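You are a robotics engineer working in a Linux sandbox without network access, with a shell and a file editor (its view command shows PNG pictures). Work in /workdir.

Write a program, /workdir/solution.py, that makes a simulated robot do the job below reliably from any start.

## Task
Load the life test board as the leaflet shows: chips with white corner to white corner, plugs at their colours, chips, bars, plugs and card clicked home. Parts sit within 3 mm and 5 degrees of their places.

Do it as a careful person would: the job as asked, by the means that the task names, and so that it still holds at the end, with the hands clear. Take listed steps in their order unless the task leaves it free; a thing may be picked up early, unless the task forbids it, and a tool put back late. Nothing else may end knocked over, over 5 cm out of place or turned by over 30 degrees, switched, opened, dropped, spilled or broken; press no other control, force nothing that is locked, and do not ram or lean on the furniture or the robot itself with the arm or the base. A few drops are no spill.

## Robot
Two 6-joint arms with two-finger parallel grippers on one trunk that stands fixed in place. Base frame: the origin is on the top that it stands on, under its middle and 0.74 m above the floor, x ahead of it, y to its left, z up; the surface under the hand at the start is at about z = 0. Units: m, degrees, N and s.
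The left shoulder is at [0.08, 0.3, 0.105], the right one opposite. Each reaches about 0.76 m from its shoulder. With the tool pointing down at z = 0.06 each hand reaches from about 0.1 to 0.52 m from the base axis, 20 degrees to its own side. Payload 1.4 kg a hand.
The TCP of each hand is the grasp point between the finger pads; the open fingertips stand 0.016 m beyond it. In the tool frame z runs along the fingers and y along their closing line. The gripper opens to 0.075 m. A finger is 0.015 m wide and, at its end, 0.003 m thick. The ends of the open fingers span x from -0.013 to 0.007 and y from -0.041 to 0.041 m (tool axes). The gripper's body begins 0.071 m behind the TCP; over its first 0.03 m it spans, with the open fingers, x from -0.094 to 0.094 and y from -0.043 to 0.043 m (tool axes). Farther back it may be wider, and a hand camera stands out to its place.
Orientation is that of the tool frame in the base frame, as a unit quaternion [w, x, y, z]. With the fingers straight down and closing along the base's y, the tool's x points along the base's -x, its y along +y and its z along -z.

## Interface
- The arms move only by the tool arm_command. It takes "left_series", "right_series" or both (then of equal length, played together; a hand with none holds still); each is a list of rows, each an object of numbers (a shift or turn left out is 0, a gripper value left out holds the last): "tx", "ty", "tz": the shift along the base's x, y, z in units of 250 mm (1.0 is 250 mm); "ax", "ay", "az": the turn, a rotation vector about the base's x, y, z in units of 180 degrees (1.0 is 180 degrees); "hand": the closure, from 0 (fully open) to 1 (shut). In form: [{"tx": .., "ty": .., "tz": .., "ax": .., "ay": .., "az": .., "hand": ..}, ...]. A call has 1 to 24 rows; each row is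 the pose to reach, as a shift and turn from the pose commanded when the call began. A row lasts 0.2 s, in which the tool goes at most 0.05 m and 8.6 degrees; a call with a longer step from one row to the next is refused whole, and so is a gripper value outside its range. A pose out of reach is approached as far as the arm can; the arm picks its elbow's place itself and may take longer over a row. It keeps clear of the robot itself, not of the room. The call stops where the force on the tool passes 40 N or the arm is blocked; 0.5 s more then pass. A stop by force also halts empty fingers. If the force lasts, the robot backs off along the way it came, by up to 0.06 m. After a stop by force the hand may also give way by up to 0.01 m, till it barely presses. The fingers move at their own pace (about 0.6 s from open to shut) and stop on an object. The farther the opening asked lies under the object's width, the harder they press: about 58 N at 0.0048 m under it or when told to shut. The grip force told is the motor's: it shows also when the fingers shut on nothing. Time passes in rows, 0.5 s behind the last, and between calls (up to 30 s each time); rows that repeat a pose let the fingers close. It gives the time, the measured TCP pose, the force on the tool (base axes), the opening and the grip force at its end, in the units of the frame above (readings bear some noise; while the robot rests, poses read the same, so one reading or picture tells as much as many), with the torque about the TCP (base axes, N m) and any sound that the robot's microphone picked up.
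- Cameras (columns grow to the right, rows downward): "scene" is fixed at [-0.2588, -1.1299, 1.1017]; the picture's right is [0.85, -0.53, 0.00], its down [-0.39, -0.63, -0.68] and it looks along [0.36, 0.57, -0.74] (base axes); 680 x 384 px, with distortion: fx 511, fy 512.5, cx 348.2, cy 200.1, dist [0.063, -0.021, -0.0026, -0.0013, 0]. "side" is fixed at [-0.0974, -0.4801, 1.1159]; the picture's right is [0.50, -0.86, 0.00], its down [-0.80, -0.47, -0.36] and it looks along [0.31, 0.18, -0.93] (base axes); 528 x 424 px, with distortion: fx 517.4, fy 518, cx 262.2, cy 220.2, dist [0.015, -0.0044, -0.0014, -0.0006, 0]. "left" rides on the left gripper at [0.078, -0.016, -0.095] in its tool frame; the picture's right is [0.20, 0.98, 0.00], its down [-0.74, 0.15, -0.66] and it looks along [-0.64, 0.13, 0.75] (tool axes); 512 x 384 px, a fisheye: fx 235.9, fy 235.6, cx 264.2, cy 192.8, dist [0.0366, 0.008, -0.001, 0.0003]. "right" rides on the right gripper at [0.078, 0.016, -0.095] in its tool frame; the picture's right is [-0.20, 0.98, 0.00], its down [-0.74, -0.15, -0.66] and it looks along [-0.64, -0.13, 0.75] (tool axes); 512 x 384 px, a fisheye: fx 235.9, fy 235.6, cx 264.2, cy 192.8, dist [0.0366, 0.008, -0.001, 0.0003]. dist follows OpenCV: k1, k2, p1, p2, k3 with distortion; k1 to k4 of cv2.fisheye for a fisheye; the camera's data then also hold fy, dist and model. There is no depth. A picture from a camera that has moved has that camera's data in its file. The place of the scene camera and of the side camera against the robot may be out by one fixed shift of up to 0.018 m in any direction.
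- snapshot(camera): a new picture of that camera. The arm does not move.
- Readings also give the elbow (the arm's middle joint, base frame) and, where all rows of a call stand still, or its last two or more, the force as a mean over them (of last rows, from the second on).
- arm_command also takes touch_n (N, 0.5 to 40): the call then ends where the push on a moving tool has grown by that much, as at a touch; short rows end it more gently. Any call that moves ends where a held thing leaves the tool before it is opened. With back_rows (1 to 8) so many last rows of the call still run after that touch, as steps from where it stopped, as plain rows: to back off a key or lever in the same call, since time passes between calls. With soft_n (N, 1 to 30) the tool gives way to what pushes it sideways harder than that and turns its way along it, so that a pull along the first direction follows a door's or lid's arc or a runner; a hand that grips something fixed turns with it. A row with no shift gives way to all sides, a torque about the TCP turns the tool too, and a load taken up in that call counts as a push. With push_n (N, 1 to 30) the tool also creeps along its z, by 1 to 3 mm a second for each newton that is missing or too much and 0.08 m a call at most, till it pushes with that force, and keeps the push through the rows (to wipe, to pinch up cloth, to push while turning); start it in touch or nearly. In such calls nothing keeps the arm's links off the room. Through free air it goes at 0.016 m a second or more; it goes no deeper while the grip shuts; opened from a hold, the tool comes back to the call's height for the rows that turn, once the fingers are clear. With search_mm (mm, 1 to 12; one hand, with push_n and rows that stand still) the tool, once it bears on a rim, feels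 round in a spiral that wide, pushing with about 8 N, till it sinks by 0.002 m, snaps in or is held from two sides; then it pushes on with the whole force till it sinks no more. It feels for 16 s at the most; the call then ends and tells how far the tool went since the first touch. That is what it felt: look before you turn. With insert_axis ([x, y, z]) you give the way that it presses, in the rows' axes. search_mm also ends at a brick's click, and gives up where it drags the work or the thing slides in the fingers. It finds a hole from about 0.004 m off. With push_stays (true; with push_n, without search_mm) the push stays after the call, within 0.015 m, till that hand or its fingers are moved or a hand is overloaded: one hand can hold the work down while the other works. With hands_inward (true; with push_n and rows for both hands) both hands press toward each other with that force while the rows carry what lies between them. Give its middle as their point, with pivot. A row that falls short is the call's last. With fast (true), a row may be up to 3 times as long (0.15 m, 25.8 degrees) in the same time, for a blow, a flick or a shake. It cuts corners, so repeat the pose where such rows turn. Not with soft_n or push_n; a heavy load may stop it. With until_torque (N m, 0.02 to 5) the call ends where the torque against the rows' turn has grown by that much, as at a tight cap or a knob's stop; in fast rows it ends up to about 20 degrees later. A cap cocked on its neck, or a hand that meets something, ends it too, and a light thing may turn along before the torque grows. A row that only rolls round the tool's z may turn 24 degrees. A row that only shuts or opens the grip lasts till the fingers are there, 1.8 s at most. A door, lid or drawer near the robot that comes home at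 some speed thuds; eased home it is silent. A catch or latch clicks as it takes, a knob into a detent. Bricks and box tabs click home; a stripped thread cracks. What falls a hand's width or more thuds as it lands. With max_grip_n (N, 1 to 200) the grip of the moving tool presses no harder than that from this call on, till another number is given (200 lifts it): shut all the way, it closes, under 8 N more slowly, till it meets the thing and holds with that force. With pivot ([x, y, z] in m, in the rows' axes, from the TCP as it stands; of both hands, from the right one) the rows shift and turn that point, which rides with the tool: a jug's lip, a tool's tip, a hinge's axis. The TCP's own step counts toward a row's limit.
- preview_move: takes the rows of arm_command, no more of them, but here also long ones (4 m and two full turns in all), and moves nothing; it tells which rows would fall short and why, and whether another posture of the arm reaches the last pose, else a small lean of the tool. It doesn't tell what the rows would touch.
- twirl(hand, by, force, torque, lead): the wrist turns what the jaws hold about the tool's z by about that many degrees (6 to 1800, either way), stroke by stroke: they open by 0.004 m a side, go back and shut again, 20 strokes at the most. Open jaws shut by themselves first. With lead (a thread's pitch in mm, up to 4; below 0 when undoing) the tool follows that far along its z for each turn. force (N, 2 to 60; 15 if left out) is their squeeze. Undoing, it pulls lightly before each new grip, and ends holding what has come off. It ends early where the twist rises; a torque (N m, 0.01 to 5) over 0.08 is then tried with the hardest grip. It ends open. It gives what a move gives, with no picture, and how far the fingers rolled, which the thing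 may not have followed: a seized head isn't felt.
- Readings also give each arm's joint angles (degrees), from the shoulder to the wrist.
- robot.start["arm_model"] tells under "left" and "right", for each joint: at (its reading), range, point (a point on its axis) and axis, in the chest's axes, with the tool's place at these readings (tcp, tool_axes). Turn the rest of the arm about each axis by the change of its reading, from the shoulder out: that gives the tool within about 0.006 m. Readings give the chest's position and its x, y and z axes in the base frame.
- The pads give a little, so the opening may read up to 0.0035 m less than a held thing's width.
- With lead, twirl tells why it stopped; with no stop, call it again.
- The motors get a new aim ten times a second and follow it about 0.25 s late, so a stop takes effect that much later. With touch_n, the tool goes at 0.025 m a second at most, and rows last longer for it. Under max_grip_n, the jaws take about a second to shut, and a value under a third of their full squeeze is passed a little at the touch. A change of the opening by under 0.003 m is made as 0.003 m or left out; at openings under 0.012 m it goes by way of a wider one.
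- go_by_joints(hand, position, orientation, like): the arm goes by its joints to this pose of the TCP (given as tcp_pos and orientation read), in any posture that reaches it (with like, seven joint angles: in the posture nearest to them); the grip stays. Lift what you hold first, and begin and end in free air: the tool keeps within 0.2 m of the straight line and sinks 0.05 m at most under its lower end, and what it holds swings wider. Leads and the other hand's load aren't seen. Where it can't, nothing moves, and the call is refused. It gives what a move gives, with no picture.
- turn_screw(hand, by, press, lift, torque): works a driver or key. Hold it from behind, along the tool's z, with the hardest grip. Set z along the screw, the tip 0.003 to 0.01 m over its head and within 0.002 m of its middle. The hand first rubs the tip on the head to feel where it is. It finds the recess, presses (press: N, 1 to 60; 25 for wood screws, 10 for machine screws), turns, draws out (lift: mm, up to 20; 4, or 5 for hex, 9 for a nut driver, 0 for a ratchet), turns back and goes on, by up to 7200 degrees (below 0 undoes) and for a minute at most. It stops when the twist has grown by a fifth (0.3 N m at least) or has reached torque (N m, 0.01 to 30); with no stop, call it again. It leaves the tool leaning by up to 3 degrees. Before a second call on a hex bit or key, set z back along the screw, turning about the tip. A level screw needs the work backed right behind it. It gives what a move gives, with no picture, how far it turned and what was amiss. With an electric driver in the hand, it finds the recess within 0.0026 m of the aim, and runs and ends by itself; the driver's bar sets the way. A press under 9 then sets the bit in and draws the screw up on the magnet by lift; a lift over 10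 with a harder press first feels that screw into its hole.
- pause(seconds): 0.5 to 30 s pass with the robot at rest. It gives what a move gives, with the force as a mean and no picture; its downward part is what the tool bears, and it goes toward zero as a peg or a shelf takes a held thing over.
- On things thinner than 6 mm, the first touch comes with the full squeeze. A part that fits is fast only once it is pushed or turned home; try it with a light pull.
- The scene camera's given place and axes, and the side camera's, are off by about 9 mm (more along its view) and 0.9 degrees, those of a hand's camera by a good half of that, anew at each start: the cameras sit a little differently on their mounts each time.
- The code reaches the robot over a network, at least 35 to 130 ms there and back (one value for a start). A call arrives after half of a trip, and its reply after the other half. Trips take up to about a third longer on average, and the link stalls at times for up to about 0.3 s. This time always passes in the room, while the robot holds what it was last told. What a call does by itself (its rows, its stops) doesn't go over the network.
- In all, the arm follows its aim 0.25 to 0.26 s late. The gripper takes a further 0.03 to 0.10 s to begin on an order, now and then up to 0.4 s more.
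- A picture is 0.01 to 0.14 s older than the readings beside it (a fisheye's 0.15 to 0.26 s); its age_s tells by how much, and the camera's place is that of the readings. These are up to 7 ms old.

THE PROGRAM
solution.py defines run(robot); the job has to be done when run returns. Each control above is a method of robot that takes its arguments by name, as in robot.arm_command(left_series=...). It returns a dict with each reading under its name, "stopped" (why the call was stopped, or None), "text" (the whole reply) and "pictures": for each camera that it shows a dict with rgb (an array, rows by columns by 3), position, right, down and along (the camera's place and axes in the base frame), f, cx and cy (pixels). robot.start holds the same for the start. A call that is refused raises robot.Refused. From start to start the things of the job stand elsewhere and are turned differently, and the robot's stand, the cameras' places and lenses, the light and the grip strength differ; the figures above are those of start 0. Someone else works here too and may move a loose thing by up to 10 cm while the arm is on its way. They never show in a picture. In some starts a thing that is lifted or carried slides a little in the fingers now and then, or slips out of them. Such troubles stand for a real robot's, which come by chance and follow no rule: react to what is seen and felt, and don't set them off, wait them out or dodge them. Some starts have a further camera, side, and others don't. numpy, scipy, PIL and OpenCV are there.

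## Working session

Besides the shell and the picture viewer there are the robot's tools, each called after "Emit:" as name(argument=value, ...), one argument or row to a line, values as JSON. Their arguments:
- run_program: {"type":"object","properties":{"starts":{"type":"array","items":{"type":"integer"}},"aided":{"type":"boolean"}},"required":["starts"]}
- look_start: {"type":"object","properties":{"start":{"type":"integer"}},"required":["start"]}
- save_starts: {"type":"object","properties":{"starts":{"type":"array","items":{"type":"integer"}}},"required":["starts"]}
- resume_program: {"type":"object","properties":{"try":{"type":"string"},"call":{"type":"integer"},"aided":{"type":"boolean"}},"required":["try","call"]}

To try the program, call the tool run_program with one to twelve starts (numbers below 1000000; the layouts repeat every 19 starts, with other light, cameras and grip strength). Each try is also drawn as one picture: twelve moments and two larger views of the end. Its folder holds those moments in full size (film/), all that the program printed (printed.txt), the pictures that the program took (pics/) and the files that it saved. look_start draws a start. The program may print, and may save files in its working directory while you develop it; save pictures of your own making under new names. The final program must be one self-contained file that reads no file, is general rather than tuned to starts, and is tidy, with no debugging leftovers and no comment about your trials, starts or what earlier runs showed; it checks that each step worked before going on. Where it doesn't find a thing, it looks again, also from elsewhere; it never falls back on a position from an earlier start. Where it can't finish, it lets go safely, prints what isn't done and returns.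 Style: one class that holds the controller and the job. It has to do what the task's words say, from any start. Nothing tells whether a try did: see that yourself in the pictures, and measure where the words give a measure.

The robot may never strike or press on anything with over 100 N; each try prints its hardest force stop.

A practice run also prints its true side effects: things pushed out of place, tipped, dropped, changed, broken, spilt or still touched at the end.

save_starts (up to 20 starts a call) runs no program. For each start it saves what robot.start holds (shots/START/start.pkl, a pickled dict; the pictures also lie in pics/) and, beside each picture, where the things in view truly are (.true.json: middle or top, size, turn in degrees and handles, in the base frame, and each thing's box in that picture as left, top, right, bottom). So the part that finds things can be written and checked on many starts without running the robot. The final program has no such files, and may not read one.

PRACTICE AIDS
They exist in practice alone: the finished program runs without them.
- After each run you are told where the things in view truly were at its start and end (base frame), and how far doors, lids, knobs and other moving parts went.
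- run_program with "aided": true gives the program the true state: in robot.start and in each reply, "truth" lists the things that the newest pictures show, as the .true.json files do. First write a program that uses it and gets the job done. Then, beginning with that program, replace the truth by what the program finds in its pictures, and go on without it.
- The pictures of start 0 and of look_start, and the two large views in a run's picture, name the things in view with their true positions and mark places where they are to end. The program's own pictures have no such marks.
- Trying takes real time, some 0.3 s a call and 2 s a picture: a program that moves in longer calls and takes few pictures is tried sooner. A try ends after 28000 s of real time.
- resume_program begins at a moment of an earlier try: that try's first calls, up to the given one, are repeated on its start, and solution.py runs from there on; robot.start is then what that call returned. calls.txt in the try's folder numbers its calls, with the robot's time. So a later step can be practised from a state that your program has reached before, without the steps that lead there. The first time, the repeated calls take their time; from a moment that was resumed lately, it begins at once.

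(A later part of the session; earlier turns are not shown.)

```bash
cd /workdir; cat src/m_control.py src/n_see.py
```

```text
# ---------------------------------------------------------------- the controller and the job

REGRIP_PRICE = 4
STUDY_TURNS = ((25, 50), (0, 30), (-25, -50), (0, -30))     # of the last two joints


class Trouble(Exception):
    """A step did not work as it should."""


class BoardLoader:
    def __init__(self, robot):
        self.robot, self.reading = robot, robot.start
        self.arms = [Record(side=side, terms=USUAL_TERMS.copy(), mount=None, aim=None, bias=np.zeros(6), held=None,
                            parking=None, friction=JOINT_FRICTION, barred=[])
                     for side in SHOULDERS]
        for arm in self.arms:
            arm.first = self.motors(arm)
        self.board = self.leaflet = self.last_arm = None
        self.sightings, self.parts, self.labels = [], [], np.zeros((3, 3))
        self.clicks = self.setbacks = 0
        self.chance = np.random.default_rng(0)
        self.ground = np.zeros(MAP_SIZE, np.int8)

    # ------------------------------------------------------------ readings and commands

    def read_tool(self, arm):
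        w, x, y, z = self.reading[arm.side + "_orientation"]
        return pose(Rotation.from_quat([x, y, z, w]).as_matrix(), self.reading[arm.side + "_tcp_pos"])

    def motors(self, arm):
        """The joint readings, sharpened by the finer reading of the tool's position."""
        tool = self.read_tool(arm)
        angles = np.delete(self.reading[arm.side + "_joint angles"], 2)
        if arm.side == "left":
            angles = angles * (-1, 1, 1, 1, -1, -1) + (0, 0, 0, 0, 180, 0)
        angles = (2 * angles + angles_for(arm.side, tool)[0]) / 3
        slope = jacobian(arm.side, angles)[:3]
        gap = tool[:3, 3] - tool_at(arm.side, angles)[:3, 3]
        return angles + slope.T @ np.linalg.solve(slope @ slope.T + np.eye(3) * (3 * MM) ** 2, gap)

    def tool(self, arm):
        return true_tool(arm, self.motors(arm))

    def opening(self, arm):
        return self.reading[arm.side + "_width"] / MM

    @staticmethod
    def series(arm, aims, opening):
        """The rows that take the motors' aim through the given joint angles."""
        start, tools = tool_at(arm.side, arm.aim), tool_at(arm.side, np.array(aims))
        moves = np.c_[(tools[:, :3, 3] - start[:3, 3]) / 0.25,
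                      Rotation.from_matrix(tools[:, :3, :3] @ start[:3, :3].T).as_rotvec() / np.pi]
        grip = {} if opening is None else {"hand": float(np.clip(1 - opening / 75, 0, 1))}
        return {arm.side + "_series": [dict(zip(("tx", "ty", "tz", "ax", "ay", "az"), move), **grip) for move in moves.tolist()]}

    def send(self, arm, aims, opening=None, stride=0.035):
        """Runs the motors' aim through the given joint angles, at most `stride` in a row."""
        steps = []
        for before, after in zip([arm.aim, *aims], aims):
            fine = tool_at(arm.side, np.linspace(before, after, 9))
            lengths, turns = apart(fine[:-1], fine[1:])
            count = int(8 * max(lengths.max() / stride, turns.max() / 7.5)) + 1
            steps += list(np.linspace(before, after, count + 1)[1:])
        for first in range(0, len(steps), 24):
            batch = steps[first:first + 24]
            self.reading, arm.aim = self.robot.arm_command(**self.series(arm, batch, opening)), batch[-1]
            self.clicks += len(re.findall("snap|click", self.reading.get("heard", "")))
            short = re.search(r"out of reach\D*(\d+)(.*)", self.reading["text"])
            if short and "robot's body" in short[2]:
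                arm.barred.append(batch[int(short[1]) - 1])
            if short or self.reading["stopped"]:
                self.reset_aim(arm)
                raise Trouble("a pose is out of reach" if short else "the move was stopped")

    def allowed(self, arm, tool, opening):
        """Asks the robot whether it lets the hand come to a pose near the arm's own foot, and a little nearer."""
        inward = unit((SHOULDERS[arm.side] - tool[:3, 3]) * (1, 1, 0))
        near = motors_for(arm, shift(*np.outer((-0.07, 0, 0.004), inward)[:, :2].T, (0.04, 0.02, 0)) @ tool)[0]
        ends = [arm.aim, lookout(arm, arm.aim[0], 0.2), lookout(arm, near[0, 0], 0.2), *near]
        aims = np.concatenate([np.linspace(a, b, count + 1)[1:] for a, b, count in zip(ends, ends[1:], (4, 9, 4, 4, 2))])
        text = self.robot.preview_move(**self.series(arm, aims, opening))["text"]
        return not re.search(rf"short[^(]*\b({len(aims) - 1}|{len(aims)})\b", text)

    def reset_aim(self, arm):
        """Makes the commanded pose known, where the arm stands."""
        arm.aim = self.motors(arm)
        tool = tool_at(arm.side, arm.aim + arm.bias)
        x, y, z, w = Rotation.from_matrix(tool[:3, :3]).as_quat().tolist()
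        with suppress(self.robot.Refused):
            self.reading = self.robot.go_by_joints(hand=arm.side, position=tool[:3, 3].tolist(), orientation=[w, x, y, z])
            arm.aim = arm.aim + arm.bias

    def set_fingers(self, arm, opening):
        self.send(arm, [arm.aim], opening)

    # ------------------------------------------------------------ moving

    def glide(self, arm, goal, step=0.008, free=True):
        """Goes straight to a pose of the tool, allowing for the joints' friction and sag. In `free` air it learns both."""
        here, before = self.tool(arm), self.motors(arm)
        distance, angle = apart(here, goal)
        count = int(max(distance / step, angle / 3)) + 1
        motors = motors_for(arm, between(here, goal, np.arange(1, count + 1) / count))[0]
        ways = np.clip((motors - before) / 0.12, -1, 1)
        self.send(arm, motors + arm.bias + arm.friction * ways)
        if free:
            miss = np.clip(motors[-1] - self.motors(arm), -0.6, 0.6)
            arm.bias = arm.bias + 0.5 * miss
            arm.friction = np.clip(arm.friction + 0.12 * miss * ways[-1], 0.05, 0.9)

    def lower(self, arm, goal, *heights):
        """Comes down over a pose in stages, of which each one makes up for the miss of the last."""
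        for height in heights:
            self.glide(arm, shift(z=height * MM) @ goal)

    def settle(self, arm, goal):
        """Goes down past a pose till the hand is held up, and takes the weight off again."""
        for depth in (3, 6, 9, 12):
            aim = shift(z=-depth * MM) @ goal
            self.glide(arm, aim, 0.003, free=False)
            if (self.tool(arm) - aim)[2, 3] > 3.5 * MM:
                break
        self.glide(arm, self.tool(arm), free=False)

    @staticmethod
    def over(arm, tool, height):
        """A pose raised by a height, or by as much of it as the arm allows."""
        tools = shift(z=height * np.array([1, 0.8, 0.6, 0.4, 0.2])) @ tool
        return tools[np.argmax(motors_for(arm, tools)[1] > 0.5)]

    def rise(self, arm, height=0.035):
        self.glide(arm, self.over(arm, self.tool(arm), height), free=False)

    def travel(self, arm, goal):
        """Goes round whatever stands in the way to a posture."""
        reach = finger_skin(round(self.opening(arm)))
        if arm.held:
            reach = np.r_[reach, apply(inverse(arm.held.grip), arm.held.kind.skin)]
        path = route(arm, self.motors(arm), goal, reach, self.maps(arm, arm.held, parked=False))
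        if path is None:
            raise Trouble("no clear way")
        self.send(arm, path + arm.bias)

    def park(self, arm):
        if np.abs(self.motors(arm) - arm.parking).max() > 5:
            self.travel(arm, arm.parking)

    def go_to(self, arm, tool, height, opening=None):
        """Parks the other arm and travels to a height over a pose of the tool, with the fingers no wider than need be."""
        self.park(self.arms[arm is self.arms[0]])
        if opening is not None and opening < self.opening(arm) - 3:
            self.set_fingers(arm, opening)
        self.travel(arm, motors_for(arm, self.over(arm, tool, height))[0])
        if opening is not None and opening > self.opening(arm) + 1:
            self.set_fingers(arm, opening)

    def push(self, arm, tool, point, force):
        """Bears down with a force through a point, without letting the soft joints tilt the tool."""
        motors = motors_for(arm, tool)[0]
        torques = -force * jacobian(arm.side, motors, shift(*apply(inverse(tool), point)))[2] / DEG
        self.send(arm, [motors + arm.bias + torques / JOINT_STIFFNESS], stride=0.004)

    # ------------------------------------------------------------ seeing

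    def find_mount(self, arm, picture):
        """Finds where a hand's camera sits from the fingers in its picture."""
        given = inverse(self.read_tool(arm)) @ camera_place(picture)
        fingers = fit(make_view(picture, camera_place(picture)), hand_shape(round(self.opening(arm))), inverse(given),
                      spread(5, 0.5), reaches=(20, 15, 10, 8, 6, 4, 3, 3, 2, 2, 1.5))
        arm.mount = inverse(fingers.place) if fingers.matched > 0.5 else given

    def view_of(self, picture, arm=None):
        """A picture made ready, with the fingers masked."""
        view = make_view(picture, self.tool(arm) @ arm.mount if arm else camera_place(picture))
        view.arm, view.motors = arm, arm and self.motors(arm)
        view.blockers = [(hand_shape(round(self.opening(arm))), inverse(arm.mount))] if arm else []
        view.open = view.usable * ~outline_mask(view, view.blockers, 2)
        return view

    @staticmethod
    def load_in(view):
        """The part in the fingers, as a scene in the camera's frame."""
        part = view.arm and view.arm.held
        return [(part.kind.shape, inverse(part.grip @ view.arm.mount))] if part else []

    def look(self, arm):
        self.reading = self.robot.pause(seconds=0.5)
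        return self.view_of(self.robot.snapshot(camera=arm.side)["pictures"][arm.side], arm)

    def loaded(self, board):
        """The parts that sit on the board, as a scene."""
        return [(part.kind.shape, board @ part.seat) for part in self.parts if part.seat is not None]

    def sight_board(self, view, rough=False):
        """Fits the board in a hand's picture and keeps that for the calibration. Gives its pose as seen, or None."""
        place = find_large([view], "board", places_round(self.board, 0.04, 8))[0] if rough else self.board
        place, reaches = inverse(view.place) @ place, (10, 8, 6, 4, 3, 2, 2, 1.5)
        found = fit(view, BOARD, place, spread(10, 2), self.loaded(place) + self.load_in(view), reaches)
        if found.count < 80 or found.matched < 0.55:
            return None
        doubt = 4 * np.linalg.inv(found.information + np.diag(spread(100, 30) ** -2)) + np.diag(spread(0.8, 0.2) ** 2)
        self.sightings.append(Record(arm=view.arm, motors=view.motors, place=view.arm.mount @ found.place,
                                     weight=np.linalg.cholesky(np.linalg.inv(doubt)).T))
        x, y = combinations(np.linspace(-10, 10, 5), (-2, 0, 2))
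        pixels = project(view, apply(found.place @ shift(np.array(STATIONS) * MM), np.c_[x, y + LABEL_Y, 0 * x + PCB] * MM))
        if not self.loaded(place) + self.load_in(view):
            self.labels += [sample(view.shares[PAINT_CODES[kind.paint]] * view.open, pixels).mean(1) for kind in PLUGS]
        return view.place @ found.place

    def calibrate(self, views=()):
        """Fits the board's place and the arms' errors to the sightings of the board, and corrects views by them."""
        start, groups = self.board, []
        for arm in self.arms:
            own = [s for s in self.sightings if s.arm is arm]
            own = own[:10] + own[10:][-30:]
            groups.append([np.array([getattr(s, key) for s in own]) for key in ("motors", "place", "weight")])

        def misfits(values):
            self.board, errors = start @ shift(*values[:2] * MM) @ turn("z", values[2]), [values[:3] / 30]
            for arm, terms, (motors, places, weights) in zip(self.arms, values[3:].reshape(2, -1), groups):
                arm.terms = terms
                at_first = (true_tool(arm, arm.first) - tool_at(arm.side, arm.first))[:3, 3]
                errors += [(terms - USUAL_TERMS) / TERM_SPREADS, at_first / (3 * MM)]
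                if len(motors):
                    gaps = to_twist(inverse(true_tool(arm, motors) @ places) @ self.board)
                    errors.append((weights @ gaps[..., None]).ravel())
            return np.concatenate(errors)

        guess = np.concatenate([np.zeros(3)] + [arm.terms for arm in self.arms])
        misfits(least_squares(misfits, guess, loss="soft_l1", f_scale=2, max_nfev=25).x)
        for part in self.parts:
            if part.seat is not None:
                part.place = self.board @ part.seat
        for view in views:
            if view.arm:
                view.place = true_tool(view.arm, view.motors) @ view.arm.mount

    def things_in(self, view, kind=None):
        """The board, the leaflet and the parts, but for the loose ones of a kind, as a scene in the camera's frame."""
        things = [(BOARD, self.board), (LEAFLET, self.leaflet)]
        things += [(part.kind.shape, part.place) for part in self.others(kind)]
        return [(body, inverse(view.place) @ place) for body, place in things if place is not None] + self.load_in(view)

    def loose(self, kind):
        return [part for part in self.parts if part.kind is kind and part.seat is None]

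    def others(self, kind):
        return [part for part in self.parts if part.kind is not kind or part.seat is not None]

    def take_stock(self, views, kind):
        """Looks for the loose parts of a kind, the nearest patches of its paint first."""
        parts = [part for part in self.loose(kind) if not any(in_plain_sight(view, part) for view in views)]
        wanted, patches = len(self.free_seats(kind)), [(blob, view) for view in views for blob in blobs(view, kind)]
        for blob, view in sorted(patches, key=lambda patch: patch[0].distance):
            sure = [(kind.shape, inverse(view.place) @ part.place) for part in parts if part.score > SURE]
            depth = cast(self.things_in(view, kind) + sure, rays_of(view, blob.pixel + NEIGHBOURS)).depth.min()
            found = len(sure) < wanted and depth > blob.distance + 0.015 and find_part(view, kind, blob, kind.rests)
            if found and found.score > DOUBTFUL:
                score = found.score - max(0, blob.distance - 0.3) / 3
                parts.append(Record(kind=kind, place=found.place, score=score, seat=None))
        kept = []
        for part in sorted(parts, key=lambda part: -part.score):
            if all(np.linalg.norm(middle_of(part) - middle_of(other)) > 0.025 for other in kept):
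                kept.append(part)
        self.parts = self.others(kind) + kept[:wanted]

    def map_ground(self, view, strays=False):
        """Marks the cells that a hand's picture shows as bare table, as a dark holder or, for now, as a stray part."""
        low, high = np.sort(np.array(cells(view.place[:3, 3] + np.array([[-0.42], [0.42]]))).T, axis=0)
        window = np.s_[low[0]:high[0], low[1]:high[1]]
        points = cell_points()[window] + np.float32([0, 0, 9 * MM]) * np.float32([0, 1])[:, None, None, None]
        steep = unit(points - np.float32(view.place[:3, 3]))[..., 2] < -0.55
        pixels = project(view, apply(np.float32(inverse(view.place)), points))
        unknown = view.open * ~outline_mask(view, self.things_in(view), 3)
        self.ground[self.ground == STRAY] = UNSEEN
        for mark, paints in ((STRAY, {kind.paint for kind in KINDS if strays}), (HOLDER, ["dark"])):
            share = view.shares[[PAINT_CODES[paint] for paint in paints]].sum(0) * unknown
            taken = (steep & (sample(share, pixels) > 0.5)).all(0)
            self.ground[window][cv2.morphologyEx(np.uint8(taken), cv2.MORPH_OPEN, np.ones((5, 5))) > 0] = mark
        self.ground[window][(steep & (sample(view.shares[PAINT_CODES["table"]] * view.open, pixels) > 0.6)).any(0)] = FREE

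    def fixed_views(self):
        names = [name for name in self.robot.start["pictures"] if name not in SHOULDERS]
        return [self.view_of(self.robot.snapshot(camera=name)["pictures"][name]) for name in names]

    def find_leaflet(self, views, places):
        facing = unit(apply(inverse(places), self.board[:3, 3]))[:, 1] < -0.6
        place, score = find_large(views, "leaflet", places[facing])
        self.leaflet = place if score > 0.1 else self.leaflet

    def first_look(self):
        """Finds the board and the leaflet roughly, and draws both hands back to where they can swing freely."""
        pictures = dict(self.robot.start["pictures"])
        for arm in self.arms:
            self.find_mount(arm, pictures[arm.side])
        views = [self.view_of(pictures.pop(arm.side), arm) for arm in self.arms] + [*map(self.view_of, pictures.values())]
        self.board = find_large(views, "board", table_places())[0]
        self.find_leaflet(views, table_places())
        for arm in self.arms:
            self.reset_aim(arm)
            arm.parking = lookout(arm, arm.aim[0], 0.19)
            self.send(arm, [arm.parking])

    def first_clear(self, arm, postures):
        """The first of some postures that keeps well clear of all things, or None."""
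        maps, tools = self.maps(arm, parked=False), true_tool(arm, postures)
        room = np.minimum(body_room(arm, postures, tools, maps.far, maps.far), clearance(tools, finger_skin(75), maps.far))
        return next(iter(postures[room > 0]), None)

    def tour(self, arm, stops):
        """Pictures from a row of stops, of which each is a choice of postures."""
        views = []
        self.set_fingers(arm, 75)
        for postures in stops:
            motors = self.first_clear(arm, postures)
            if motors is not None:
                with suppress(Trouble):
                    self.travel(arm, motors)
                    views.append(self.look(arm))
        return views

    def sweep(self, arm, radius):
        """Pictures of the board with the wrist turned this way and that, and then from all round an arm's foot."""
        x, y = self.board[:2, 3] - SHOULDERS[arm.side][:2]
        radii = np.clip(np.hypot(x, y) - 0.1, 0.19, 0.35) - np.array([0, 0.05, 0.1])
        stops = [lookout(arm, np.arctan2(y, x) / DEG, radii) + (0, 0, 0, 0, lean, roll) for lean, roll in STUDY_TURNS]
        swings = np.arange(-100, 100, 32) * np.sign(SHOULDERS[arm.side][1])
        views = self.tour(arm, stops + [lookout(arm, swing, radius - np.array([0, 0.03])) for swing in swings])
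        parking = self.first_clear(arm, lookout(arm, self.motors(arm)[0], np.array([0.35, 0.31, 0.26])))
        arm.parking = self.motors(arm) if parking is None else parking
        return views

    def survey(self, radius=0.19):
        """Looks all round, calibrates the arms by the board, lists the loose parts and finds where to park."""
        views = [view for arm in self.arms for view in self.sweep(arm, radius)]
        known = list(self.sightings)
        for rough in (True, False):
            self.sightings = list(known)
            for view in views:
                self.sight_board(view, rough)
            self.calibrate(views)
        if self.leaflet is not None:
            self.find_leaflet(views, places_round(self.leaflet, 0.04, 8))
        distant = self.fixed_views()
        for kind in KINDS:
            self.take_stock(views + distant, kind)
        for view in views:
            self.map_ground(view)
        self.work_area = np.array([*apply(self.board, BOARD.corners), *SHOULDERS.values(), *map(middle_of, self.parts)])
```

```bash
cd /workdir; cat src/o_plan.py src/z_run.py
```

```text
    # ------------------------------------------------------------ planning

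    def lumps(self, moving=None):
        """The solids of everything on the table but the arms and a part that is about to be moved."""
        groups = [(MAST, np.eye(4)), (BOARD.solids, self.board), (LEAFLET_STEPS, self.leaflet)]
        groups += [(part.kind.shape.solids, part.place) for part in self.parts if part is not moving]
        return [apply(place, solid.corners) for solids, place in groups if place is not None for solid in solids]

    def maps(self, arm, moving=None, parked=True):
        """What stands in an arm's way, with the other arm parked or where it is."""
        other = self.arms[arm is self.arms[0]]
        idle = arm_lumps(other, other.parking if parked else self.motors(other))
        return height_maps(self.ground, self.lumps(moving) + idle)

    def free_places(self, part):
        """Poses for a part on bare table, well inside the area that the job's things stand on."""
        heights = height_maps(self.ground, self.lumps(part)).tight
        bare = paint_cells(np.zeros(MAP_SIZE, np.uint8), self.work_area, 1) & (self.ground == FREE) & (heights == 0)
        room = cv2.distanceTransform(bare, cv2.DIST_L2, 5) * CELL
        x, y = combinations(np.arange(0.05, 0.55, 0.035), np.arange(-0.7, 0.7, 0.035))
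        spots = np.c_[x, y][room[cells(np.c_[x, y])] > np.abs(part.kind.skin[:, :2]).max() + 0.022]
        rests = np.array([rest for rest in part.kind.rests if apply(rest, part.kind.skin)[:, 2].min() < MM]).reshape(-1, 4, 4)
        spots = spots[np.argsort(np.linalg.norm(spots - self.board[:2, 3], axis=1))[:70]]
        yaws = turn("z", np.arange(0, 360, 30))
        return (shift(*spots.T)[:, None, None] @ yaws[:, None] @ rests).reshape(-1, 4, 4)

    def free_seats(self, kind):
        taken = [part.seat[:3, 3] for part in self.parts if part.kind is kind and part.seat is not None]
        seats = kind.seats
        if kind.name.endswith("plug"):
            seats = [seats[linear_sum_assignment(-self.labels)[1][[plug.name for plug in PLUGS].index(kind.name)]]]
        return [seat for seat in seats if all(np.linalg.norm(seat[:3, 3] - other) > 0.01 for other in taken)]

    def prices(self, part, maps, tools, openings, roomy=False):
        """For each arm, the costs of poses of the tool. If none is safely possible, the robot is asked about the best."""
        strict = [0.3 if arm.held is part else 1 for arm in self.arms]
        prices = np.array([work_costs(arm, tools, openings, *its, roomy=roomy) for arm, *its in zip(self.arms, maps, strict)])
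        if not roomy and np.isinf(prices).all():
            daring = np.array([work_costs(arm, tools, openings, *its, -12 * MM) for arm, *its in zip(self.arms, maps, strict)])
            for index in zip(*np.unravel_index(np.argsort(daring, None)[:min(40, np.isfinite(daring).sum())], daring.shape)):
                if self.allowed(self.arms[index[0]], tools[index[1:]], np.broadcast_to(openings, daring.shape)[index]):
                    prices[index] = daring[index]
        return prices + self.setbacks * self.chance.random(prices.shape)

    def plan(self, part):
        """The next move of a loose or held part: the arm, the grip, and a seat or a place to regrip it at."""
        kind, maps = part.kind, [self.maps(arm, part) for arm in self.arms]
        tools, widths, held = kind.grips, kind.widths, [arm.held is part for arm in self.arms]
        seats = (np.array(self.free_seats(kind))[:, None] @ kind.twins).reshape(-1, 4, 4)
        goals = self.board @ shift(z=kind.entry) @ seats[:, None]
        seated = 2 * self.prices(part, maps, goals @ tools, widths + RELEASE_GAP)
        if any(held):
            direct = 2 * self.prices(part, maps, goals @ part.grip, part.width + RELEASE_GAP)
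            seated = np.concatenate([seated, direct + (np.inf if part.failures > 1 else 0)], -1)
            tools, widths, starts = np.r_[tools, [part.grip]], np.r_[widths, part.width], None
            picks = np.full((2, 1, len(tools)), np.inf)
            picks[held, 0, -1] = 0
        else:
            starts, openings, extras = pick_poses(part)
            variants = self.prices(part, maps, starts, openings) + extras
            picks = variants.min(1, keepdims=True)
        onward, spots = seated, self.free_places(part) if (picks + seated).min() > REGRIP_PRICE else []
        if len(spots):
            holds = self.prices(part, maps, np.float32(spots[:, None]) @ np.float32(tools), widths + PICK_GAP, roomy=True)
            detours = REGRIP_PRICE + 2 * np.linalg.norm(spots[:, :3, 3] - (part.place + self.board)[:3, 3] / 2, axis=1)
            for _ in range(2):
                ways = (holds + onward.min(1, keepdims=True))[..., :len(kind.grips)] + kind.prices
                onward = np.concatenate([seated, holds + (ways.min((0, 2)) + detours)[:, None]], 1)
        total = picks + onward
        side, goal, grip = np.unravel_index(total.argmin(), total.shape)
        move = Record(price=total.min(), arm=self.arms[side], grip=tools[grip], width=widths[grip],
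                      seat=seats[goal] if goal < len(seats) else None,
                      place=self.board @ seats[goal] if goal < len(seats) else spots[goal - len(seats)])
        if starts is not None:
            variant = variants[side, :, grip].argmin()
            move.start, move.opening = inverse(part.place) @ starts[variant, grip], openings[variant, grip]
        return move

def run(robot):
    BoardLoader(robot).do_job()
```

```bash
cd /workdir; cat src/p_job.py
```

```text
    # ------------------------------------------------------------ handling

    def refind(self, view, part, seen=None):
        """Corrects a loose part's place by a close picture. Gives its pose as seen, and how far it was out."""
        kind, place = part.kind, part.place if seen is None else seen
        fits = [fit_resting(view, kind, part.place, place), refit(view, part, place)]
        fits[0].score += 0.06
        fits[1].score += 0.03
        fits += [find_part(view, kind, blob, kind.rests) for blob in blobs(view, kind)
                 if seen is None and np.linalg.norm(blob.spot - middle_of(part)) < 0.03]
        found = max(filter(None, fits), key=lambda found: found.score)
        if found.score < DOUBTFUL:
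            self.forget(part)
            self.take_stock([view], kind)
            raise Trouble("the part isn't where it was")
        moves = np.linalg.norm(apply(found.seen @ kind.twins, kind.skin) - apply(place, kind.skin), axis=-1).max(1)
        part.place, part.score = found.place @ kind.twins[moves.argmin()], found.score
        return found.seen @ kind.twins[moves.argmin()], moves.min()

    def forget(self, part):
        self.parts = [other for other in self.parts if other is not part]

    def mind_neighbours(self, view, part):
        """Corrects the places of the things round a part by a close picture."""
        for other in self.parts:
            if other.seat is None and 0 < np.linalg.norm(middle_of(other) - middle_of(part)) < 0.12:
                found = refit(view, other, other.place)
                other.place = found.place if found.score > SURE else other.place
        self.map_ground(view, strays=True)

    def fit_held(self, view, others=()):
        """Measures how the part lies in the fingers."""
        arm, part = view.arm, view.arm.held
        closing = np.abs(part.grip[:3, 1]) > 0.7
        sigma = spread(np.where(closing, 0.5, 2), np.where(closing, 1.5, 1))
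        found = fit(view, part.kind.shape, part.sight, sigma, others, prior=part.first_sight)
        if found.matched < 0.55:
            x, z, angle = combinations(*[np.linspace(-1, 1, 7)] * 3)
            places = inverse(part.grip @ shift(0.012 * x, 0, 0.012 * z) @ turn("y", 24 * angle) @ arm.mount)
            scores = paint_evidence(view, surface_spots(view, part.kind.shape, part.sight, view.blockers), places)
            fits = [fit(view, part.kind.shape, place, 3 * sigma, others) for place in places[np.argsort(-scores)[:5]]]
            slid = max(fits, key=lambda other: other.matched * other.count)
            if slid.matched * slid.count > 1.3 * found.matched * found.count:
                found, part.first_sight = slid, slid.place
        if found.matched < 0.3:
            raise Trouble("the part doesn't lie in the fingers as it should")
        part.sight = found.place
        part.grip = inverse(arm.mount @ pose(part.sight[:3, :3], part.sight[:3, 3] * part.scale))

    def pick(self, part, move):
        arm, planned, seen = move.arm, part.place, part.place
        for _ in range(3):
            self.go_to(arm, seen @ move.start, 0.035, move.opening)
            view, aimed = self.look(arm), seen
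            seen = self.refind(view, part)[0]
            self.mind_neighbours(view, part)
            cost = work_costs(arm, (part.place @ move.start)[None], move.opening - 4, self.maps(arm, part), 0, -15 * MM)
            if apart(planned, part.place)[1] > 30 or np.isinf(cost):
                raise Trouble("the part needs another grip")
            if apart(aimed, seen)[0] < 0.015:
                break
        self.lower(arm, seen @ move.start, 26, 18)
        seen, moved = self.refind(self.look(arm), part, seen)
        if moved > 0.008:
            raise Trouble("the part has moved")
        self.lower(arm, seen @ move.start, 11, 5)
        self.glide(arm, seen @ move.start, 0.005, free=False)
        arm.source = self.tool(arm)
        self.set_fingers(arm, 0)
        if not -5 < self.opening(arm) - move.width < 3:
            self.set_fingers(arm, move.opening)
            raise Trouble("the fingers didn't close on the part")
        arm.held, part.width, part.failures, part.scale = part, move.width, 0, 1.0
        part.grip = move.grip @ from_twist(to_twist(inverse(seen @ move.start) @ arm.source) * (1, 0, 1, 0, 1, 0))
        part.first_sight = part.sight = inverse(part.grip @ arm.mount)
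        self.rise(arm)
        self.fit_held(self.look(arm))

    def release(self, arm, gap):
        part, arm.held = arm.held, None
        self.set_fingers(arm, part.width + gap)

    def put_down(self, arm, place):
        part = arm.held
        self.go_to(arm, place @ part.grip, 0.025)
        self.fit_held(self.look(arm))
        self.lower(arm, place @ part.grip, 14, 6)
        self.settle(arm, place @ part.grip)
        part.place = place
        self.release(arm, PICK_GAP)
        self.rise(arm)

    def see_board(self, arm):
        """A new picture, and the board's pose in its camera's frame."""
        view = self.look(arm)
        for rough in (False, True):
            board = self.sight_board(view, rough)
            if board is not None:
                if np.linalg.norm((board - self.board)[:3, 3]) > 0.003:
                    board = inverse(view.place) @ board
                    self.calibrate([view])
                    return view, board
                return view, inverse(view.place) @ board
        raise Trouble("the board isn't seen")

    def over_seat(self, arm, seat):
        """Where a picture shows the seat, and the held part's pose in the seat's frame."""
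        view, board = self.see_board(arm)
        self.fit_held(view, [(BOARD, board)] + self.loaded(board))
        return view.place @ board @ seat, inverse(arm.held.grip @ arm.mount @ board @ seat)

    def touch_down(self, arm, seat, aside):
        """Lines the held part up over its seat's mouth and sets it down lightly; then as `over_seat`."""
        kind = arm.held.kind
        goal = self.over_seat(arm, seat)[0] @ shift(*aside, kind.mouth) @ arm.held.grip
        self.lower(arm, goal, 5.5, 3)
        self.glide(arm, shift(z=-kind.dip) @ goal, 0.002, free=False)
        return self.over_seat(arm, seat)

    def enter(self, arm, seat):
        """Lets the held part into its guides. While it lands on their rim, it aims against the miss and tries anew.

        A picture tells a small part's distance poorly, so that is measured first, with the part set on the rim.
        """
        part, kind, aside = arm.held, arm.held.kind, np.zeros(2)
        mouth = shift(z=kind.mouth)
        self.go_to(arm, self.board @ seat @ mouth @ part.grip, max(0.022, POST_TOP * MM + 0.01 - (seat @ mouth)[2, 3]))
        goal = self.over_seat(arm, seat)[0] @ mouth @ part.grip
        self.lower(arm, goal, max(15, (self.tool(arm) - goal)[2, 3] / MM - 8), 9)
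        if not kind.posts:
            offset = self.touch_down(arm, seat, (0.003, 0.003))[1]
            camera = (offset @ part.grip @ arm.mount)[2, 3]
            part.scale = np.clip(part.scale * (camera - kind.mouth) / (camera - offset[2, 3]), 0.97, 1.03)
            self.rise(arm, 0.009)
        for _ in range(12):
            goal, offset = self.touch_down(arm, seat, aside)
            if foot_height(kind, offset) < kind.mouth - (1.1 * MM if kind.entry else 2 * MM):
                return goal
            aside = np.clip(aside - 0.5 * offset[:2, 3], -0.003, 0.003)
            self.rise(arm, 0.009)
        raise Trouble("the part doesn't enter its seat")

    def press(self, arm, point):
        """Pushes down through a point, harder and harder till a click is heard."""
        tool = self.tool(arm)
        for force in (10, 18, 25, 31, 36):
            if not self.clicks:
                self.push(arm, tool, point, force)
        self.push(arm, tool, point, 0)

    def insert(self, arm, seat):
        part, kind, self.clicks = arm.held, arm.held.kind, 0
        goal = self.enter(arm, seat)
        if not kind.entry:
            self.glide(arm, goal @ shift(z=-0.002) @ part.grip, 0.004, free=False)
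            goal, offset = self.over_seat(arm, seat)
            if kind.clicks:
                self.press(arm, goal[:3, 3])
                goal, offset = self.over_seat(arm, seat)
            if not self.clicks and foot_height(kind, offset) > 4 * MM:
                self.rise(arm, kind.mouth + 0.01)
                raise Trouble("the part jams in its guides")
        part.seat, part.place, part.fast = seat, self.board @ seat, self.clicks > 0
        self.release(arm, RELEASE_GAP)
        self.rise(arm)

    def check_seated(self, arm, part):
        """Where a new picture shows a part's seat. A part that doesn't sit there is loose again."""
        view, board = self.see_board(arm)
        others = [(BOARD, board)] + [(other.kind.shape, board @ other.seat) for other in self.parts
                                     if other.seat is not None and other is not part]
        found = fit(view, part.kind.shape, board @ part.seat, spread((1.5, 1.5, 2), 3), others)
        offset = inverse(board @ part.seat) @ found.place
        if found.matched < 0.45 or foot_height(part.kind, offset) > 5 * MM or apart(np.eye(4), offset)[1] > 3.5:
            part.place, part.seat = levelled(part.kind, part.place @ shift(z=part.kind.mouth), part.place @ offset), None
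            raise Trouble("the part doesn't sit in its seat")
        return view.place @ board @ part.seat

    def make_fast(self, part):
        """Checks a part that has been let go in its seat and, if it is to click, presses it with the shut fingers."""
        if not part.kind.clicks:
            self.check_seated(self.last_arm, part)
            part.fast = True
            return
        top = shift(z=part.kind.skin[:, 2].max())
        yaw, pitch = combinations(np.arange(0, 360, 15), np.arange(-35, 36, 7))
        tips = top @ turn("z", yaw) @ turn("y", 180 - pitch) @ shift(-MM, 0, -0.016)
        tools = shift(z=0.006) @ part.place @ tips
        costs = self.prices(part, [self.maps(arm) for arm in self.arms], tools, 6)
        costs += [apart(self.tool(arm), tools)[1] / 200 + (arm is not self.last_arm) for arm in self.arms]
        if np.isinf(costs.min()):
            raise Trouble("no way to press the part")
        side, index = np.unravel_index(costs.argmin(), costs.shape)
        arm, tip, self.clicks = self.arms[side], tips[index], 0
        self.go_to(arm, part.place @ tip, 0.035, 0)
        goal = self.check_seated(arm, part)
        self.lower(arm, goal @ tip, 18, 8)
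        self.glide(arm, goal @ tip, 0.003, free=False)
        try:
            self.press(arm, (goal @ top)[:3, 3])
        finally:
            part.fast = self.clicks > 0
        self.rise(arm)
        if not part.fast:
            raise Trouble("the part doesn't click")

    # ------------------------------------------------------------ the job

    def holder(self):
        return next((arm for arm in self.arms if arm.held), None)

    def missing(self, kind):
        """How many seats of a kind lack a part that sits fast."""
        return len(self.free_seats(kind)) + len(self.unfastened(kind))

    def unfastened(self, kind):
        return [part for part in self.parts if part.kind is kind and part.seat is not None and not part.fast]

    def step(self, kind):
        """Takes a part of a kind one step further: off the table, to where it can be regripped, to its seat or home."""
        arm = self.holder()
        for part in self.unfastened(kind):
            return self.make_fast(part)
        for part in [arm.held] if arm else self.loose(kind):
            move = self.plan(part)
            if np.isfinite(move.price):
                self.last_arm = move.arm
                if not arm:
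                    return self.pick(part, move)
                return self.put_down(arm, move.place) if move.seat is None else self.insert(arm, move.seat)
        if arm:
            return self.put_down(arm, arm.held.place)
        self.survey((0.24, 0.19)[self.setbacks % 2])
        self.setbacks += 1

    def recover(self):
        """Draws the hands up after trouble, and forgets a part that has left the fingers."""
        self.setbacks += 1
        for arm in self.arms:
            part = arm.held
            if part:
                part.failures += 1
                if self.opening(arm) < part.width - 6:
                    arm.held = None
                    self.forget(part)
            if self.tool(arm)[2, 3] < 0.09:
                with suppress(Trouble):
                    self.rise(arm, 0.025)

    def load(self, kind):
        """Fills the seats of a kind, and tells whether that worked."""
        for left in range(self.missing(kind), 0, -1):
            self.setbacks = 0
            for _ in range(30):
                if self.missing(kind) < left or self.setbacks > 8:
                    break
                try:
                    self.step(kind)
                except (Trouble, self.robot.Refused):
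                    self.recover()
            if self.missing(kind) >= left:
                return False
        return True

    def withdraw(self):
        """Lets go of whatever is held where it is safe, and takes the hands away."""
        for arm in self.arms:
            if arm.held:
                with suppress(Trouble):
                    self.put_down(arm, arm.held.place)
        for arm in self.arms:
            with suppress(Trouble):
                self.park(arm)

    def do_job(self):
        self.first_look()
        self.survey()
        all(self.load(kind) for kind in KINDS)
        self.withdraw()
        for kind in KINDS:
            if self.missing(kind):
                print(f"Not done: {self.missing(kind)} x {kind.name}")
```

```bash
cd /workdir; cat src/d_vision.py src/e_search.py
```

```text
# ---------------------------------------------------------------- pictures

def project(view, points):
    """Pixels of points given in the camera's frame."""
    x, y, z = points[..., 0], points[..., 1], points[..., 2]
    k = view.dist
    if view.fisheye:
        radius = np.hypot(x, y) + 1e-12
        angle = np.arctan2(radius, z)
        a2 = angle * angle
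        scale = angle * (1 + a2 * (k[0] + a2 * (k[1] + a2 * (k[2] + a2 * k[3])))) / radius
        x, y = x * scale, y * scale
    else:
        x, y = x / np.maximum(z, 1e-3), y / np.maximum(z, 1e-3)
        r2 = np.minimum(x * x + y * y, 2.0)
        scale = 1 + r2 * (k[0] + r2 * (k[1] + r2 * k[4]))
        x, y = (x * scale + 2 * k[2] * x * y + k[3] * (r2 + 2 * x * x),
                y * scale + 2 * k[3] * x * y + k[2] * (r2 + 2 * y * y))
    return np.stack([x, y], -1) * view.focal + view.centre


def rays_of(view, pixels):
    """Unit rays in the camera's frame through pixels."""
    aim = flat = (np.asarray(pixels, float) - view.centre) / view.focal
    for _ in range(7):
        if view.fisheye:
            angle = np.linalg.norm(flat, axis=-1, keepdims=True)
            rays = np.concatenate([unit(flat) * np.sin(angle), np.cos(angle)], -1)
        else:
            rays = unit(np.concatenate([flat, np.ones_like(flat[..., :1])], -1))
        flat = flat + 0.9 * (aim - (project(view, rays) - view.centre) / view.focal)
    return rays


def sample(image, pixels, method=cv2.INTER_LINEAR):
    """Values of an image at pixels in an array of any shape; nothing outside it."""
    flat = pixels.reshape(-1, 2).astype(np.float32)
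    padded = np.r_[flat, np.zeros((1024 - len(flat) % 1024, 2), np.float32)].reshape(-1, 1024, 2)
    values = cv2.remap(image, padded, None, method)
    return values.reshape(-1, *image.shape[2:])[:len(flat)].reshape(*pixels.shape[:-1], *image.shape[2:])


def tone(rgb, table):
    """Brightness, red against green and green against blue, all relative to the table's colour."""
    r, g, b = np.moveaxis(np.log(rgb / table + 0.06) - np.log(1.06), -1, 0)
    return np.stack([(r + g + b) / 3, r - g, g - b], -1)


def make_view(picture, place):
    """A picture ready for use, taken by a camera at `place`: each pixel has a share of each paint."""
    rgb = picture["rgb"].astype(np.float32)
    view = Record(rgb=rgb, place=place, focal=np.array([picture["f"], picture.get("fy", picture["f"])]),
                  centre=np.array([picture["cx"], picture["cy"]]), fisheye=picture.get("model") == "fisheye",
                  dist=np.array(picture.get("dist", np.zeros(5))), blockers=[])
    grid = np.stack(np.meshgrid(np.arange(rgb.shape[1]), np.arange(rgb.shape[0])), -1)
    view.usable = np.ones(rgb.shape[:2], np.float32)
    if view.fisheye:
        view.usable[np.linalg.norm(grid - view.centre, axis=-1) > 250] = 0
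    view.usable[:2] = view.usable[-2:] = view.usable[:, :2] = view.usable[:, -2:] = 0
    smooth = cv2.GaussianBlur(rgb, (0, 0), 0.6)
    view.table = table_colour(view, smooth[::4, ::4], grid[::4, ::4])
    view.light = (rgb / np.float32(view.table[1])) ** GAMMA
    tones = tone(smooth, view.table).astype(np.float32)
    likeness = np.array([paint_likeness(tones, *np.float32(line)) for line in PAINTS.values()])
    view.shares, view.bright = (likeness / (likeness.max(0) + np.float32(0.005))) ** 2, tones[..., 0] > 0.15
    return view


def paint_likeness(tones, *line):
    """Up to 1 for tones on a paint's line, which is twice as wide at its shaded end."""
    *line, width = line
    least = np.inf
    for first, second in zip(line, line[1:]):
        way, offset = (second - first) / width, (tones - first) / width
        along = offset @ way
        share = np.clip(along / (way @ way), 0, 1)
        gap = np.einsum("...i,...i", offset, offset) - share * (2 * along - share * (way @ way))
        least = np.minimum(least, gap / (1 + share) ** 2)
    return (1 + least / 6) ** np.float32(-4)


def table_colour(view, rgb, pixels):
    """The commonest tan among the pixels that look at the work area."""
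    rays = rays_of(view, pixels) @ view.place[:3, :3].T
    spots = view.place[:3, 3] - rays * (view.place[2, 3] / np.minimum(rays[..., 2:], -1e-3))
    tan = (np.abs(tone(rgb, np.array([1.14, 1, 0.65]) * rgb[..., 1:2] + 1e-3)[..., 1:]) < (0.12, 0.2)).all(-1)
    tan &= rgb[..., 1] > 55
    near = tan & (np.abs(spots[..., 0] - 0.25) < 0.25) & (np.abs(spots[..., 1]) < 0.7)
    colours = rgb[near if near.sum() > 100 else tan if tan.any() else ~tan]
    colour = np.median(colours, 0)
    for _ in range(3):
        close = (np.abs(tone(colours, colour)) < (0.2, 0.05, 0.08)).all(-1)
        colour = np.median(colours[close], 0) if close.any() else colour
    return colour


def share_of(view, paints, pixels):
    """For each row of pixels, the share of that row's paint."""
    shares = np.zeros(pixels.shape[:-1], np.float32)
    for paint in np.unique(paints[paints >= 0]):
        shares[paints == paint] = sample(view.shares[paint], pixels[paints == paint])
    return shares


def visible_edges(view, body, place, others, clear=2.0):
    """The edge points of a shape that show as a lone step in the picture, with the paint on each side."""
    points = apply(place, body.points)
    pixels = project(view, points)
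    along = project(view, points + 1e-4 * body.tangents @ place[:3, :3].T) - pixels
    chosen = np.flatnonzero((sample(view.usable, pixels) > 0.99) & (np.linalg.norm(along, axis=1) > 0.01))
    across = unit(along[chosen])[:, ::-1] * (1, -1)
    probes = pixels[chosen, None] + across[:, None] * np.array([-clear, -0.25, 0.25, clear])[:, None]
    hit = cast([(body, place)] + others + view.blockers, rays_of(view, probes.reshape(-1, 2)))
    depth, item, solid, paint = (v.reshape(-1, 4) for v in (hit.depth, hit.item, hit.solid, hit.paint))
    normal = hit.normal.reshape(-1, 4, 3)
    alike = (paint[:, 1:] == paint[:, :-1]) & (np.abs(normal[:, 1:] - normal[:, :-1]).sum(-1) < 0.3)
    distance = np.linalg.norm(points[chosen], axis=1)
    own = (item[:, 1:3] == 0) & (solid[:, 1:3] == body.owners[chosen, None])
    good = (own & (np.abs(depth[:, 1:3] - distance[:, None]) < 0.015 * distance[:, None])).any(1)
    good &= (depth[:, 1:3].min(1) > 0.985 * distance) & (paint != -2).all(1) & ~alike[:, 1]
    return Record(index=chosen[good], paints=paint[good][:, 1:3], lone=(alike[:, 0] & alike[:, 2])[good])


def find_edges(view, pixels, across, edges, reach):
    """How far each edge lies from its pixel along `across`, and how clearly it shows there."""
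    steps = np.arange(-reach - 2.5, reach + 2.6, 0.5)
    line = pixels[:, None] + across[:, None] * steps[:, None]
    offsets = steps[5:-5]

    def sides(profile):
        means = (profile[:, :-3] + profile[:, 1:-2] + profile[:, 2:-1] + profile[:, 3:]) / 4
        return means[:, :len(offsets)], means[:, -len(offsets):]

    if reach > 2:
        first = sides(share_of(view, edges.paints[:, 0], line))
        second = sides(share_of(view, edges.paints[:, 1], line))
        known = np.maximum((edges.paints >= 0).sum(1, keepdims=True), 1)
        score = (first[0] - first[1] + second[1] - second[0]) / known
        best = (score * np.exp(-0.5 * (offsets / reach) ** 2)).argmax(1)
        return offsets[best], np.clip(score[np.arange(len(best)), best] - 0.15, 0, 0.5) * 2
    along = across[:, None, ::-1] * (1, -1)
    profile = sum(sample(view.light, line + k * along, cv2.INTER_CUBIC) for k in (-1, 0, 1)) / 3
    slope = profile[:, 6:-4] - profile[:, 4:-6] + profile[:, 7:-3] - profile[:, 3:-7]
    strength = np.linalg.norm(slope, axis=-1)
    best = (strength[:, 1:-1] * np.exp(-0.125 * (offsets[1:-1] / reach) ** 2)).argmax(1) + 1
    before, peak, after = (strength[np.arange(len(best)), best + k] for k in (-1, 0, 1))
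    found = offsets[best] + 0.25 * (after - before) / np.maximum(2 * peak - before - after, 1e-6)
    clear = (peak >= before) & (peak >= after) & edges.lone
    level = np.linalg.norm(profile[np.arange(len(best)), best + 5], axis=-1) + 0.01
    return np.where(clear, found, 0), clear * np.clip((peak / level ** (1 - 1 / GAMMA) / GAMMA - 0.06) / 0.25, 0, 1)


def fit(view, body, place, sigma, others=(), reaches=(8, 6, 4, 3, 2, 2, 1.5), prior=None):
    """The pose in the camera's frame that lays a shape's edges on the picture's.

    It starts at `place` and is drawn towards `prior`, of which `sigma` is the spread in the shape's axes.
    """
    prior = place if prior is None else prior
    edges, result = None, Record(place=place, matched=0.0, count=0, information=np.zeros((6, 6)))
    for step, reach in enumerate(reaches):
        if step % 2 == 0 or edges is None:
            edges = visible_edges(view, body, place, list(others))
        if len(edges.index) < 8:
            return result
        local, tangents = body.points[edges.index], body.tangents[edges.index]
        pixels = project(view, apply(place, local))
        moved = np.stack([project(view, apply(place, local + 1e-5 * e)) - pixels for e in np.eye(3)], -1) / 1e-5
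        across = unit(np.einsum("nij,nj->ni", moved, tangents))[:, ::-1] * (1, -1)
        offsets, weights = find_edges(view, pixels, across, edges, reach)
        slope = np.einsum("ni,nij->nj", across, moved)
        jacobian = np.c_[slope, np.cross(local, slope)]
        gap, twist = to_twist(inverse(place) @ prior), np.zeros(6)
        noise = 0.5 if reach <= 2 else 0.35 * reach
        for scale in (3, 2, 1.4, 1, 1):
            errors = offsets - jacobian @ twist
            robust = weights / (1 + (errors / (scale * noise)) ** 2) ** 2 / noise ** 2
            information = jacobian.T @ (jacobian * robust[:, None])
            twist = np.linalg.solve(information + np.diag(sigma ** -2.0),
                                    jacobian.T @ (robust * offsets) + gap / sigma ** 2)
        place = place @ from_twist(twist)
        agree = (np.abs(errors) < 0.8) & (weights > 0.1)
        telling = edges.lone & (edges.paints[:, 0] != edges.paints[:, 1])
        result = Record(place=place, matched=agree[telling].mean() if telling.any() else 0.0, count=agree.sum(),
                        information=information, edges=edges, pixels=pixels + across * offsets[:, None],
                        across=across, weights=weights, errors=errors)
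    return result


def surface_spots(view, body, place, others=(), limit=400):
    """Points on the seen faces of a shape with their paints, and points just outside its outline."""
    pixels = project(view, apply(place, body.corners))
    low, high = pixels.min(0), pixels.max(0)
    rim = 0.12 * np.sqrt((high - low).prod()) + 1
    step = np.sqrt((high - low + 2 * rim).prod() / (2 * limit))
    grid = np.stack(np.meshgrid(*(np.arange(a - rim, b + rim, step) for a, b in zip(low, high))), -1)
    rays = rays_of(view, grid.reshape(-1, 2))
    hit = cast([(body, place)] + list(others), rays)
    inside = (hit.item == 0) & (hit.paint >= 0)
    size = 2 * int(round(rim / step)) + 1
    around = cv2.dilate(inside.reshape(grid.shape[:2]).astype(np.uint8), np.ones((size, size), np.uint8))
    outside = (around.ravel() > 0) & (hit.item < 0)
    back = inverse(place)
    return Record(points=apply(back, rays[inside] * hit.depth[inside, None]), paints=hit.paint[inside],
                  outside=apply(back, rays[outside] * np.linalg.norm(apply(place, body.corners.mean(0)))))


def camera_place(picture):
    axes = np.c_[picture["right"], picture["down"], picture["along"]]
    return pose(Rotation.from_matrix(axes).as_matrix(), picture["position"])


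# ---------------------------------------------------------------- finding things

SURE, DOUBTFUL = 0.6, 0.42          # scores of a part's fit
NEIGHBOURS = np.array([[0, 0], [2, 0], [-2, 0], [0, 2], [0, -2]])


def outline_mask(view, scene, margin=0):
    """The pixels that shapes cover. `scene` lists (shape, pose in the camera's frame)."""
    mask = np.zeros(view.usable.shape, np.uint8)
    for body, place in scene:
        for solid in body.solids:
            pixels = np.clip(project(view, apply(place, solid.rim)), -2000, 2000)
            cv2.fillConvexPoly(mask, cv2.convexHull(pixels.round().astype(np.int32)), 1)
    return cv2.dilate(mask, np.ones((2 * margin + 1,) * 2, np.uint8)) > 0


def ground_points(view, pixels, height):
    """Where the rays through pixels meet a level."""
    rays = rays_of(view, pixels) @ view.place[:3, :3].T
    return view.place[:3, 3] + rays * (height - view.place[2, 3]) / np.minimum(rays[..., 2:], -1e-3)


def paint_evidence(view, spots, places, alone=0.0):
    """For poses in the camera's frame: up to 1 if the picture shows the paints there, below 0 if it doesn't.

    `alone` is the weight of having only the table or a dark holder round it.
    """
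    if len(spots.paints) < 5 or len(spots.outside) < 5:
        return np.zeros(places.shape[:-2])

    def mean_share(paint, pixels):
        return sample(view.shares[paint], pixels) * sample(view.open, pixels)

    counts, score = np.bincount(spots.paints), 0
    for paint in np.flatnonzero(counts):
        pixels = project(view, apply(places, spots.points[spots.paints == paint]))
        evidence = mean_share(paint, pixels) - 0.5 * mean_share(PAINT_CODES["table"], pixels)
        score = score + evidence.mean(-1) * np.sqrt(counts[paint]) / np.sqrt(counts).sum()
    pixels = project(view, apply(places, spots.outside))
    score = score - mean_share(counts.argmax(), pixels).mean(-1)
    if alone:
        plain = np.maximum(*(sample(view.shares[PAINT_CODES[name]], pixels) for name in ("table", "dark")))
        score = score - alone * (1 - plain).mean(-1)
    return score


def table_places():
    x, y, yaw = combinations(np.arange(-0.15, 0.8, 0.04), np.arange(-0.8, 0.8, 0.04), np.arange(0, 360, 15))
    return shift(x, y) @ turn("z", yaw)


def places_round(places, distance, degrees):
    x, y, yaw = combinations(*[np.linspace(-1, 1, 5)] * 3)
    return (places[..., None, :, :] @ shift(distance * x, distance * y) @ turn("z", degrees * yaw)).reshape(-1, 4, 4)


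@lru_cache(maxsize=None)
def face_spots(name, count):
    """Spots on the face of the board or the leaflet."""
    body, slope = {"board": (BOARD, 0), "leaflet": (LEAFLET, 54.5)}[name]
    lens = Record(focal=np.ones(2) * 500, centre=np.zeros(2), dist=np.zeros(5), fisheye=False)
    return surface_spots(lens, body, inverse(shift(*body.middle) @ turn("x", slope + 180) @ shift(z=-2)), limit=count)


def find_large(views, name, places):
    """The place near one of those given where pictures show the board or the leaflet, and how clearly."""
    for count, keep, step in ((40, 20, 1), (150, 6, 0.3), (400, 1, 0)):
        scores = sum(paint_evidence(view, face_spots(name, count), np.float32(inverse(view.place) @ places))
                     for view in views)
        places = places_round(places[np.argsort(-scores)[:keep]], 0.025 * step, 8 * step)
    return places[0], scores.max()


def blobs(view, kind):
    """Where patches of a kind's paint lie that have about its size."""
    mask = (view.shares[PAINT_CODES[kind.paint]] > 0.5) & (view.open > 0) & (view.bright | (kind.paint != "white"))
    count, _, stats, middles = cv2.connectedComponentsWithStats(cv2.morphologyEx(np.uint8(mask), cv2.MORPH_CLOSE, None))
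    painted = np.vstack([solid.corners for solid in kind.shape.solids if solid.paint == kind.paint])
    sizes, middle = np.sort(np.ptp(painted, axis=0)), painted.mean(0)
    for index in range(1, count):
        spot = ground_points(view, middles[index], apply(kind.rests[0], middle)[2])
        distance = np.linalg.norm(spot - view.place[:3, 3])
        area = stats[index, cv2.CC_STAT_AREA] * (distance / view.focal[0]) ** 2
        if stats[index, cv2.CC_STAT_AREA] > 12 and 0.2 < area / sizes[1:].prod() < 2.5:
            yield Record(pixel=middles[index], middle=middle, spot=spot, distance=distance)


def find_part(view, kind, blob, rests):
    """The best pose of a resting part on a patch of its paint, in the base frame, and how well it fits."""
    x, y = (0.004 + blob.distance * 0.005) * np.array(combinations(*[np.linspace(-1, 1, 5)] * 2))
    back, fits = inverse(view.place), []
    for rest in rests:
        guesses = []
        for yaw in range(0, 180 if abs(rest[2, 2]) > 0.9 and len(kind.twins) > 1 else 360, 18):
            middle = apply(turn("z", yaw) @ rest, blob.middle)
            places = shift(x, y) @ shift(*ground_points(view, blob.pixel, middle[2]) - middle) @ turn("z", yaw) @ rest
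            spots = surface_spots(view, kind.shape, back @ places[len(x) // 2], view.blockers, 150)
            scores = paint_evidence(view, spots, back @ places, 0.5)
            guesses.append((scores.max(), places[scores.argmax()]))
        guesses.sort(key=lambda guess: -guess[0])
        for score, place in guesses[:4]:
            if score > max(0.2, guesses[0][0] - 0.12):
                fits.append(fit_resting(view, kind, rest, place))
                fits[-1].score -= 0.06 * (rest is not rests[0])
    return max(fits, key=lambda found: found.score, default=None)


def fit_resting(view, kind, rest, place, reaches=(5, 4, 3, 2, 2, 1.5)):
    """Refines the pose of a part that rests on a level top."""
    upright = np.abs(place[2, :3]) > 0.7
    back = inverse(view.place)
    found = fit(view, kind.shape, back @ place, spread(np.where(upright, 1.5, 8), np.where(upright, 12, 1)), (), reaches)
    spots = surface_spots(view, kind.shape, found.place, view.blockers, 600)
    found.score = float(paint_evidence(view, spots, found.place, 0.5) + found.matched) / 2
    found.seen = view.place @ found.place
    found.place = levelled(kind, rest, found.seen)
    return found


def refit(view, part, place):
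    """The best fit of a resting part near where it is thought to be, for a camera that may be higher or lower than told."""
    kind, back, middle = part.kind, inverse(view.place), shift(*apply(place, part.kind.shape.middle))
    heights = np.array([0, -4, 4, -8, 8])[:, None]
    places = shift(z=heights * MM) @ places_round(middle, 0.008, 10) @ inverse(middle) @ place
    scores = paint_evidence(view, surface_spots(view, kind.shape, back @ place, view.blockers, 300), back @ places)
    best = np.unravel_index((scores - 0.008 * np.abs(heights)).argmax(), scores.shape)
    return fit_resting(view, kind, part.place, places[best], (7, 5, 4, 3, 2, 2, 1.5))


def in_plain_sight(view, part):
    """Whether a picture from near by has a clear view of where a part is thought to be."""
    points = apply(inverse(view.place) @ part.place, part.kind.skin)
    return np.linalg.norm(points[0]) < 0.3 and sample(view.open, project(view, points)).mean() > 0.6
```

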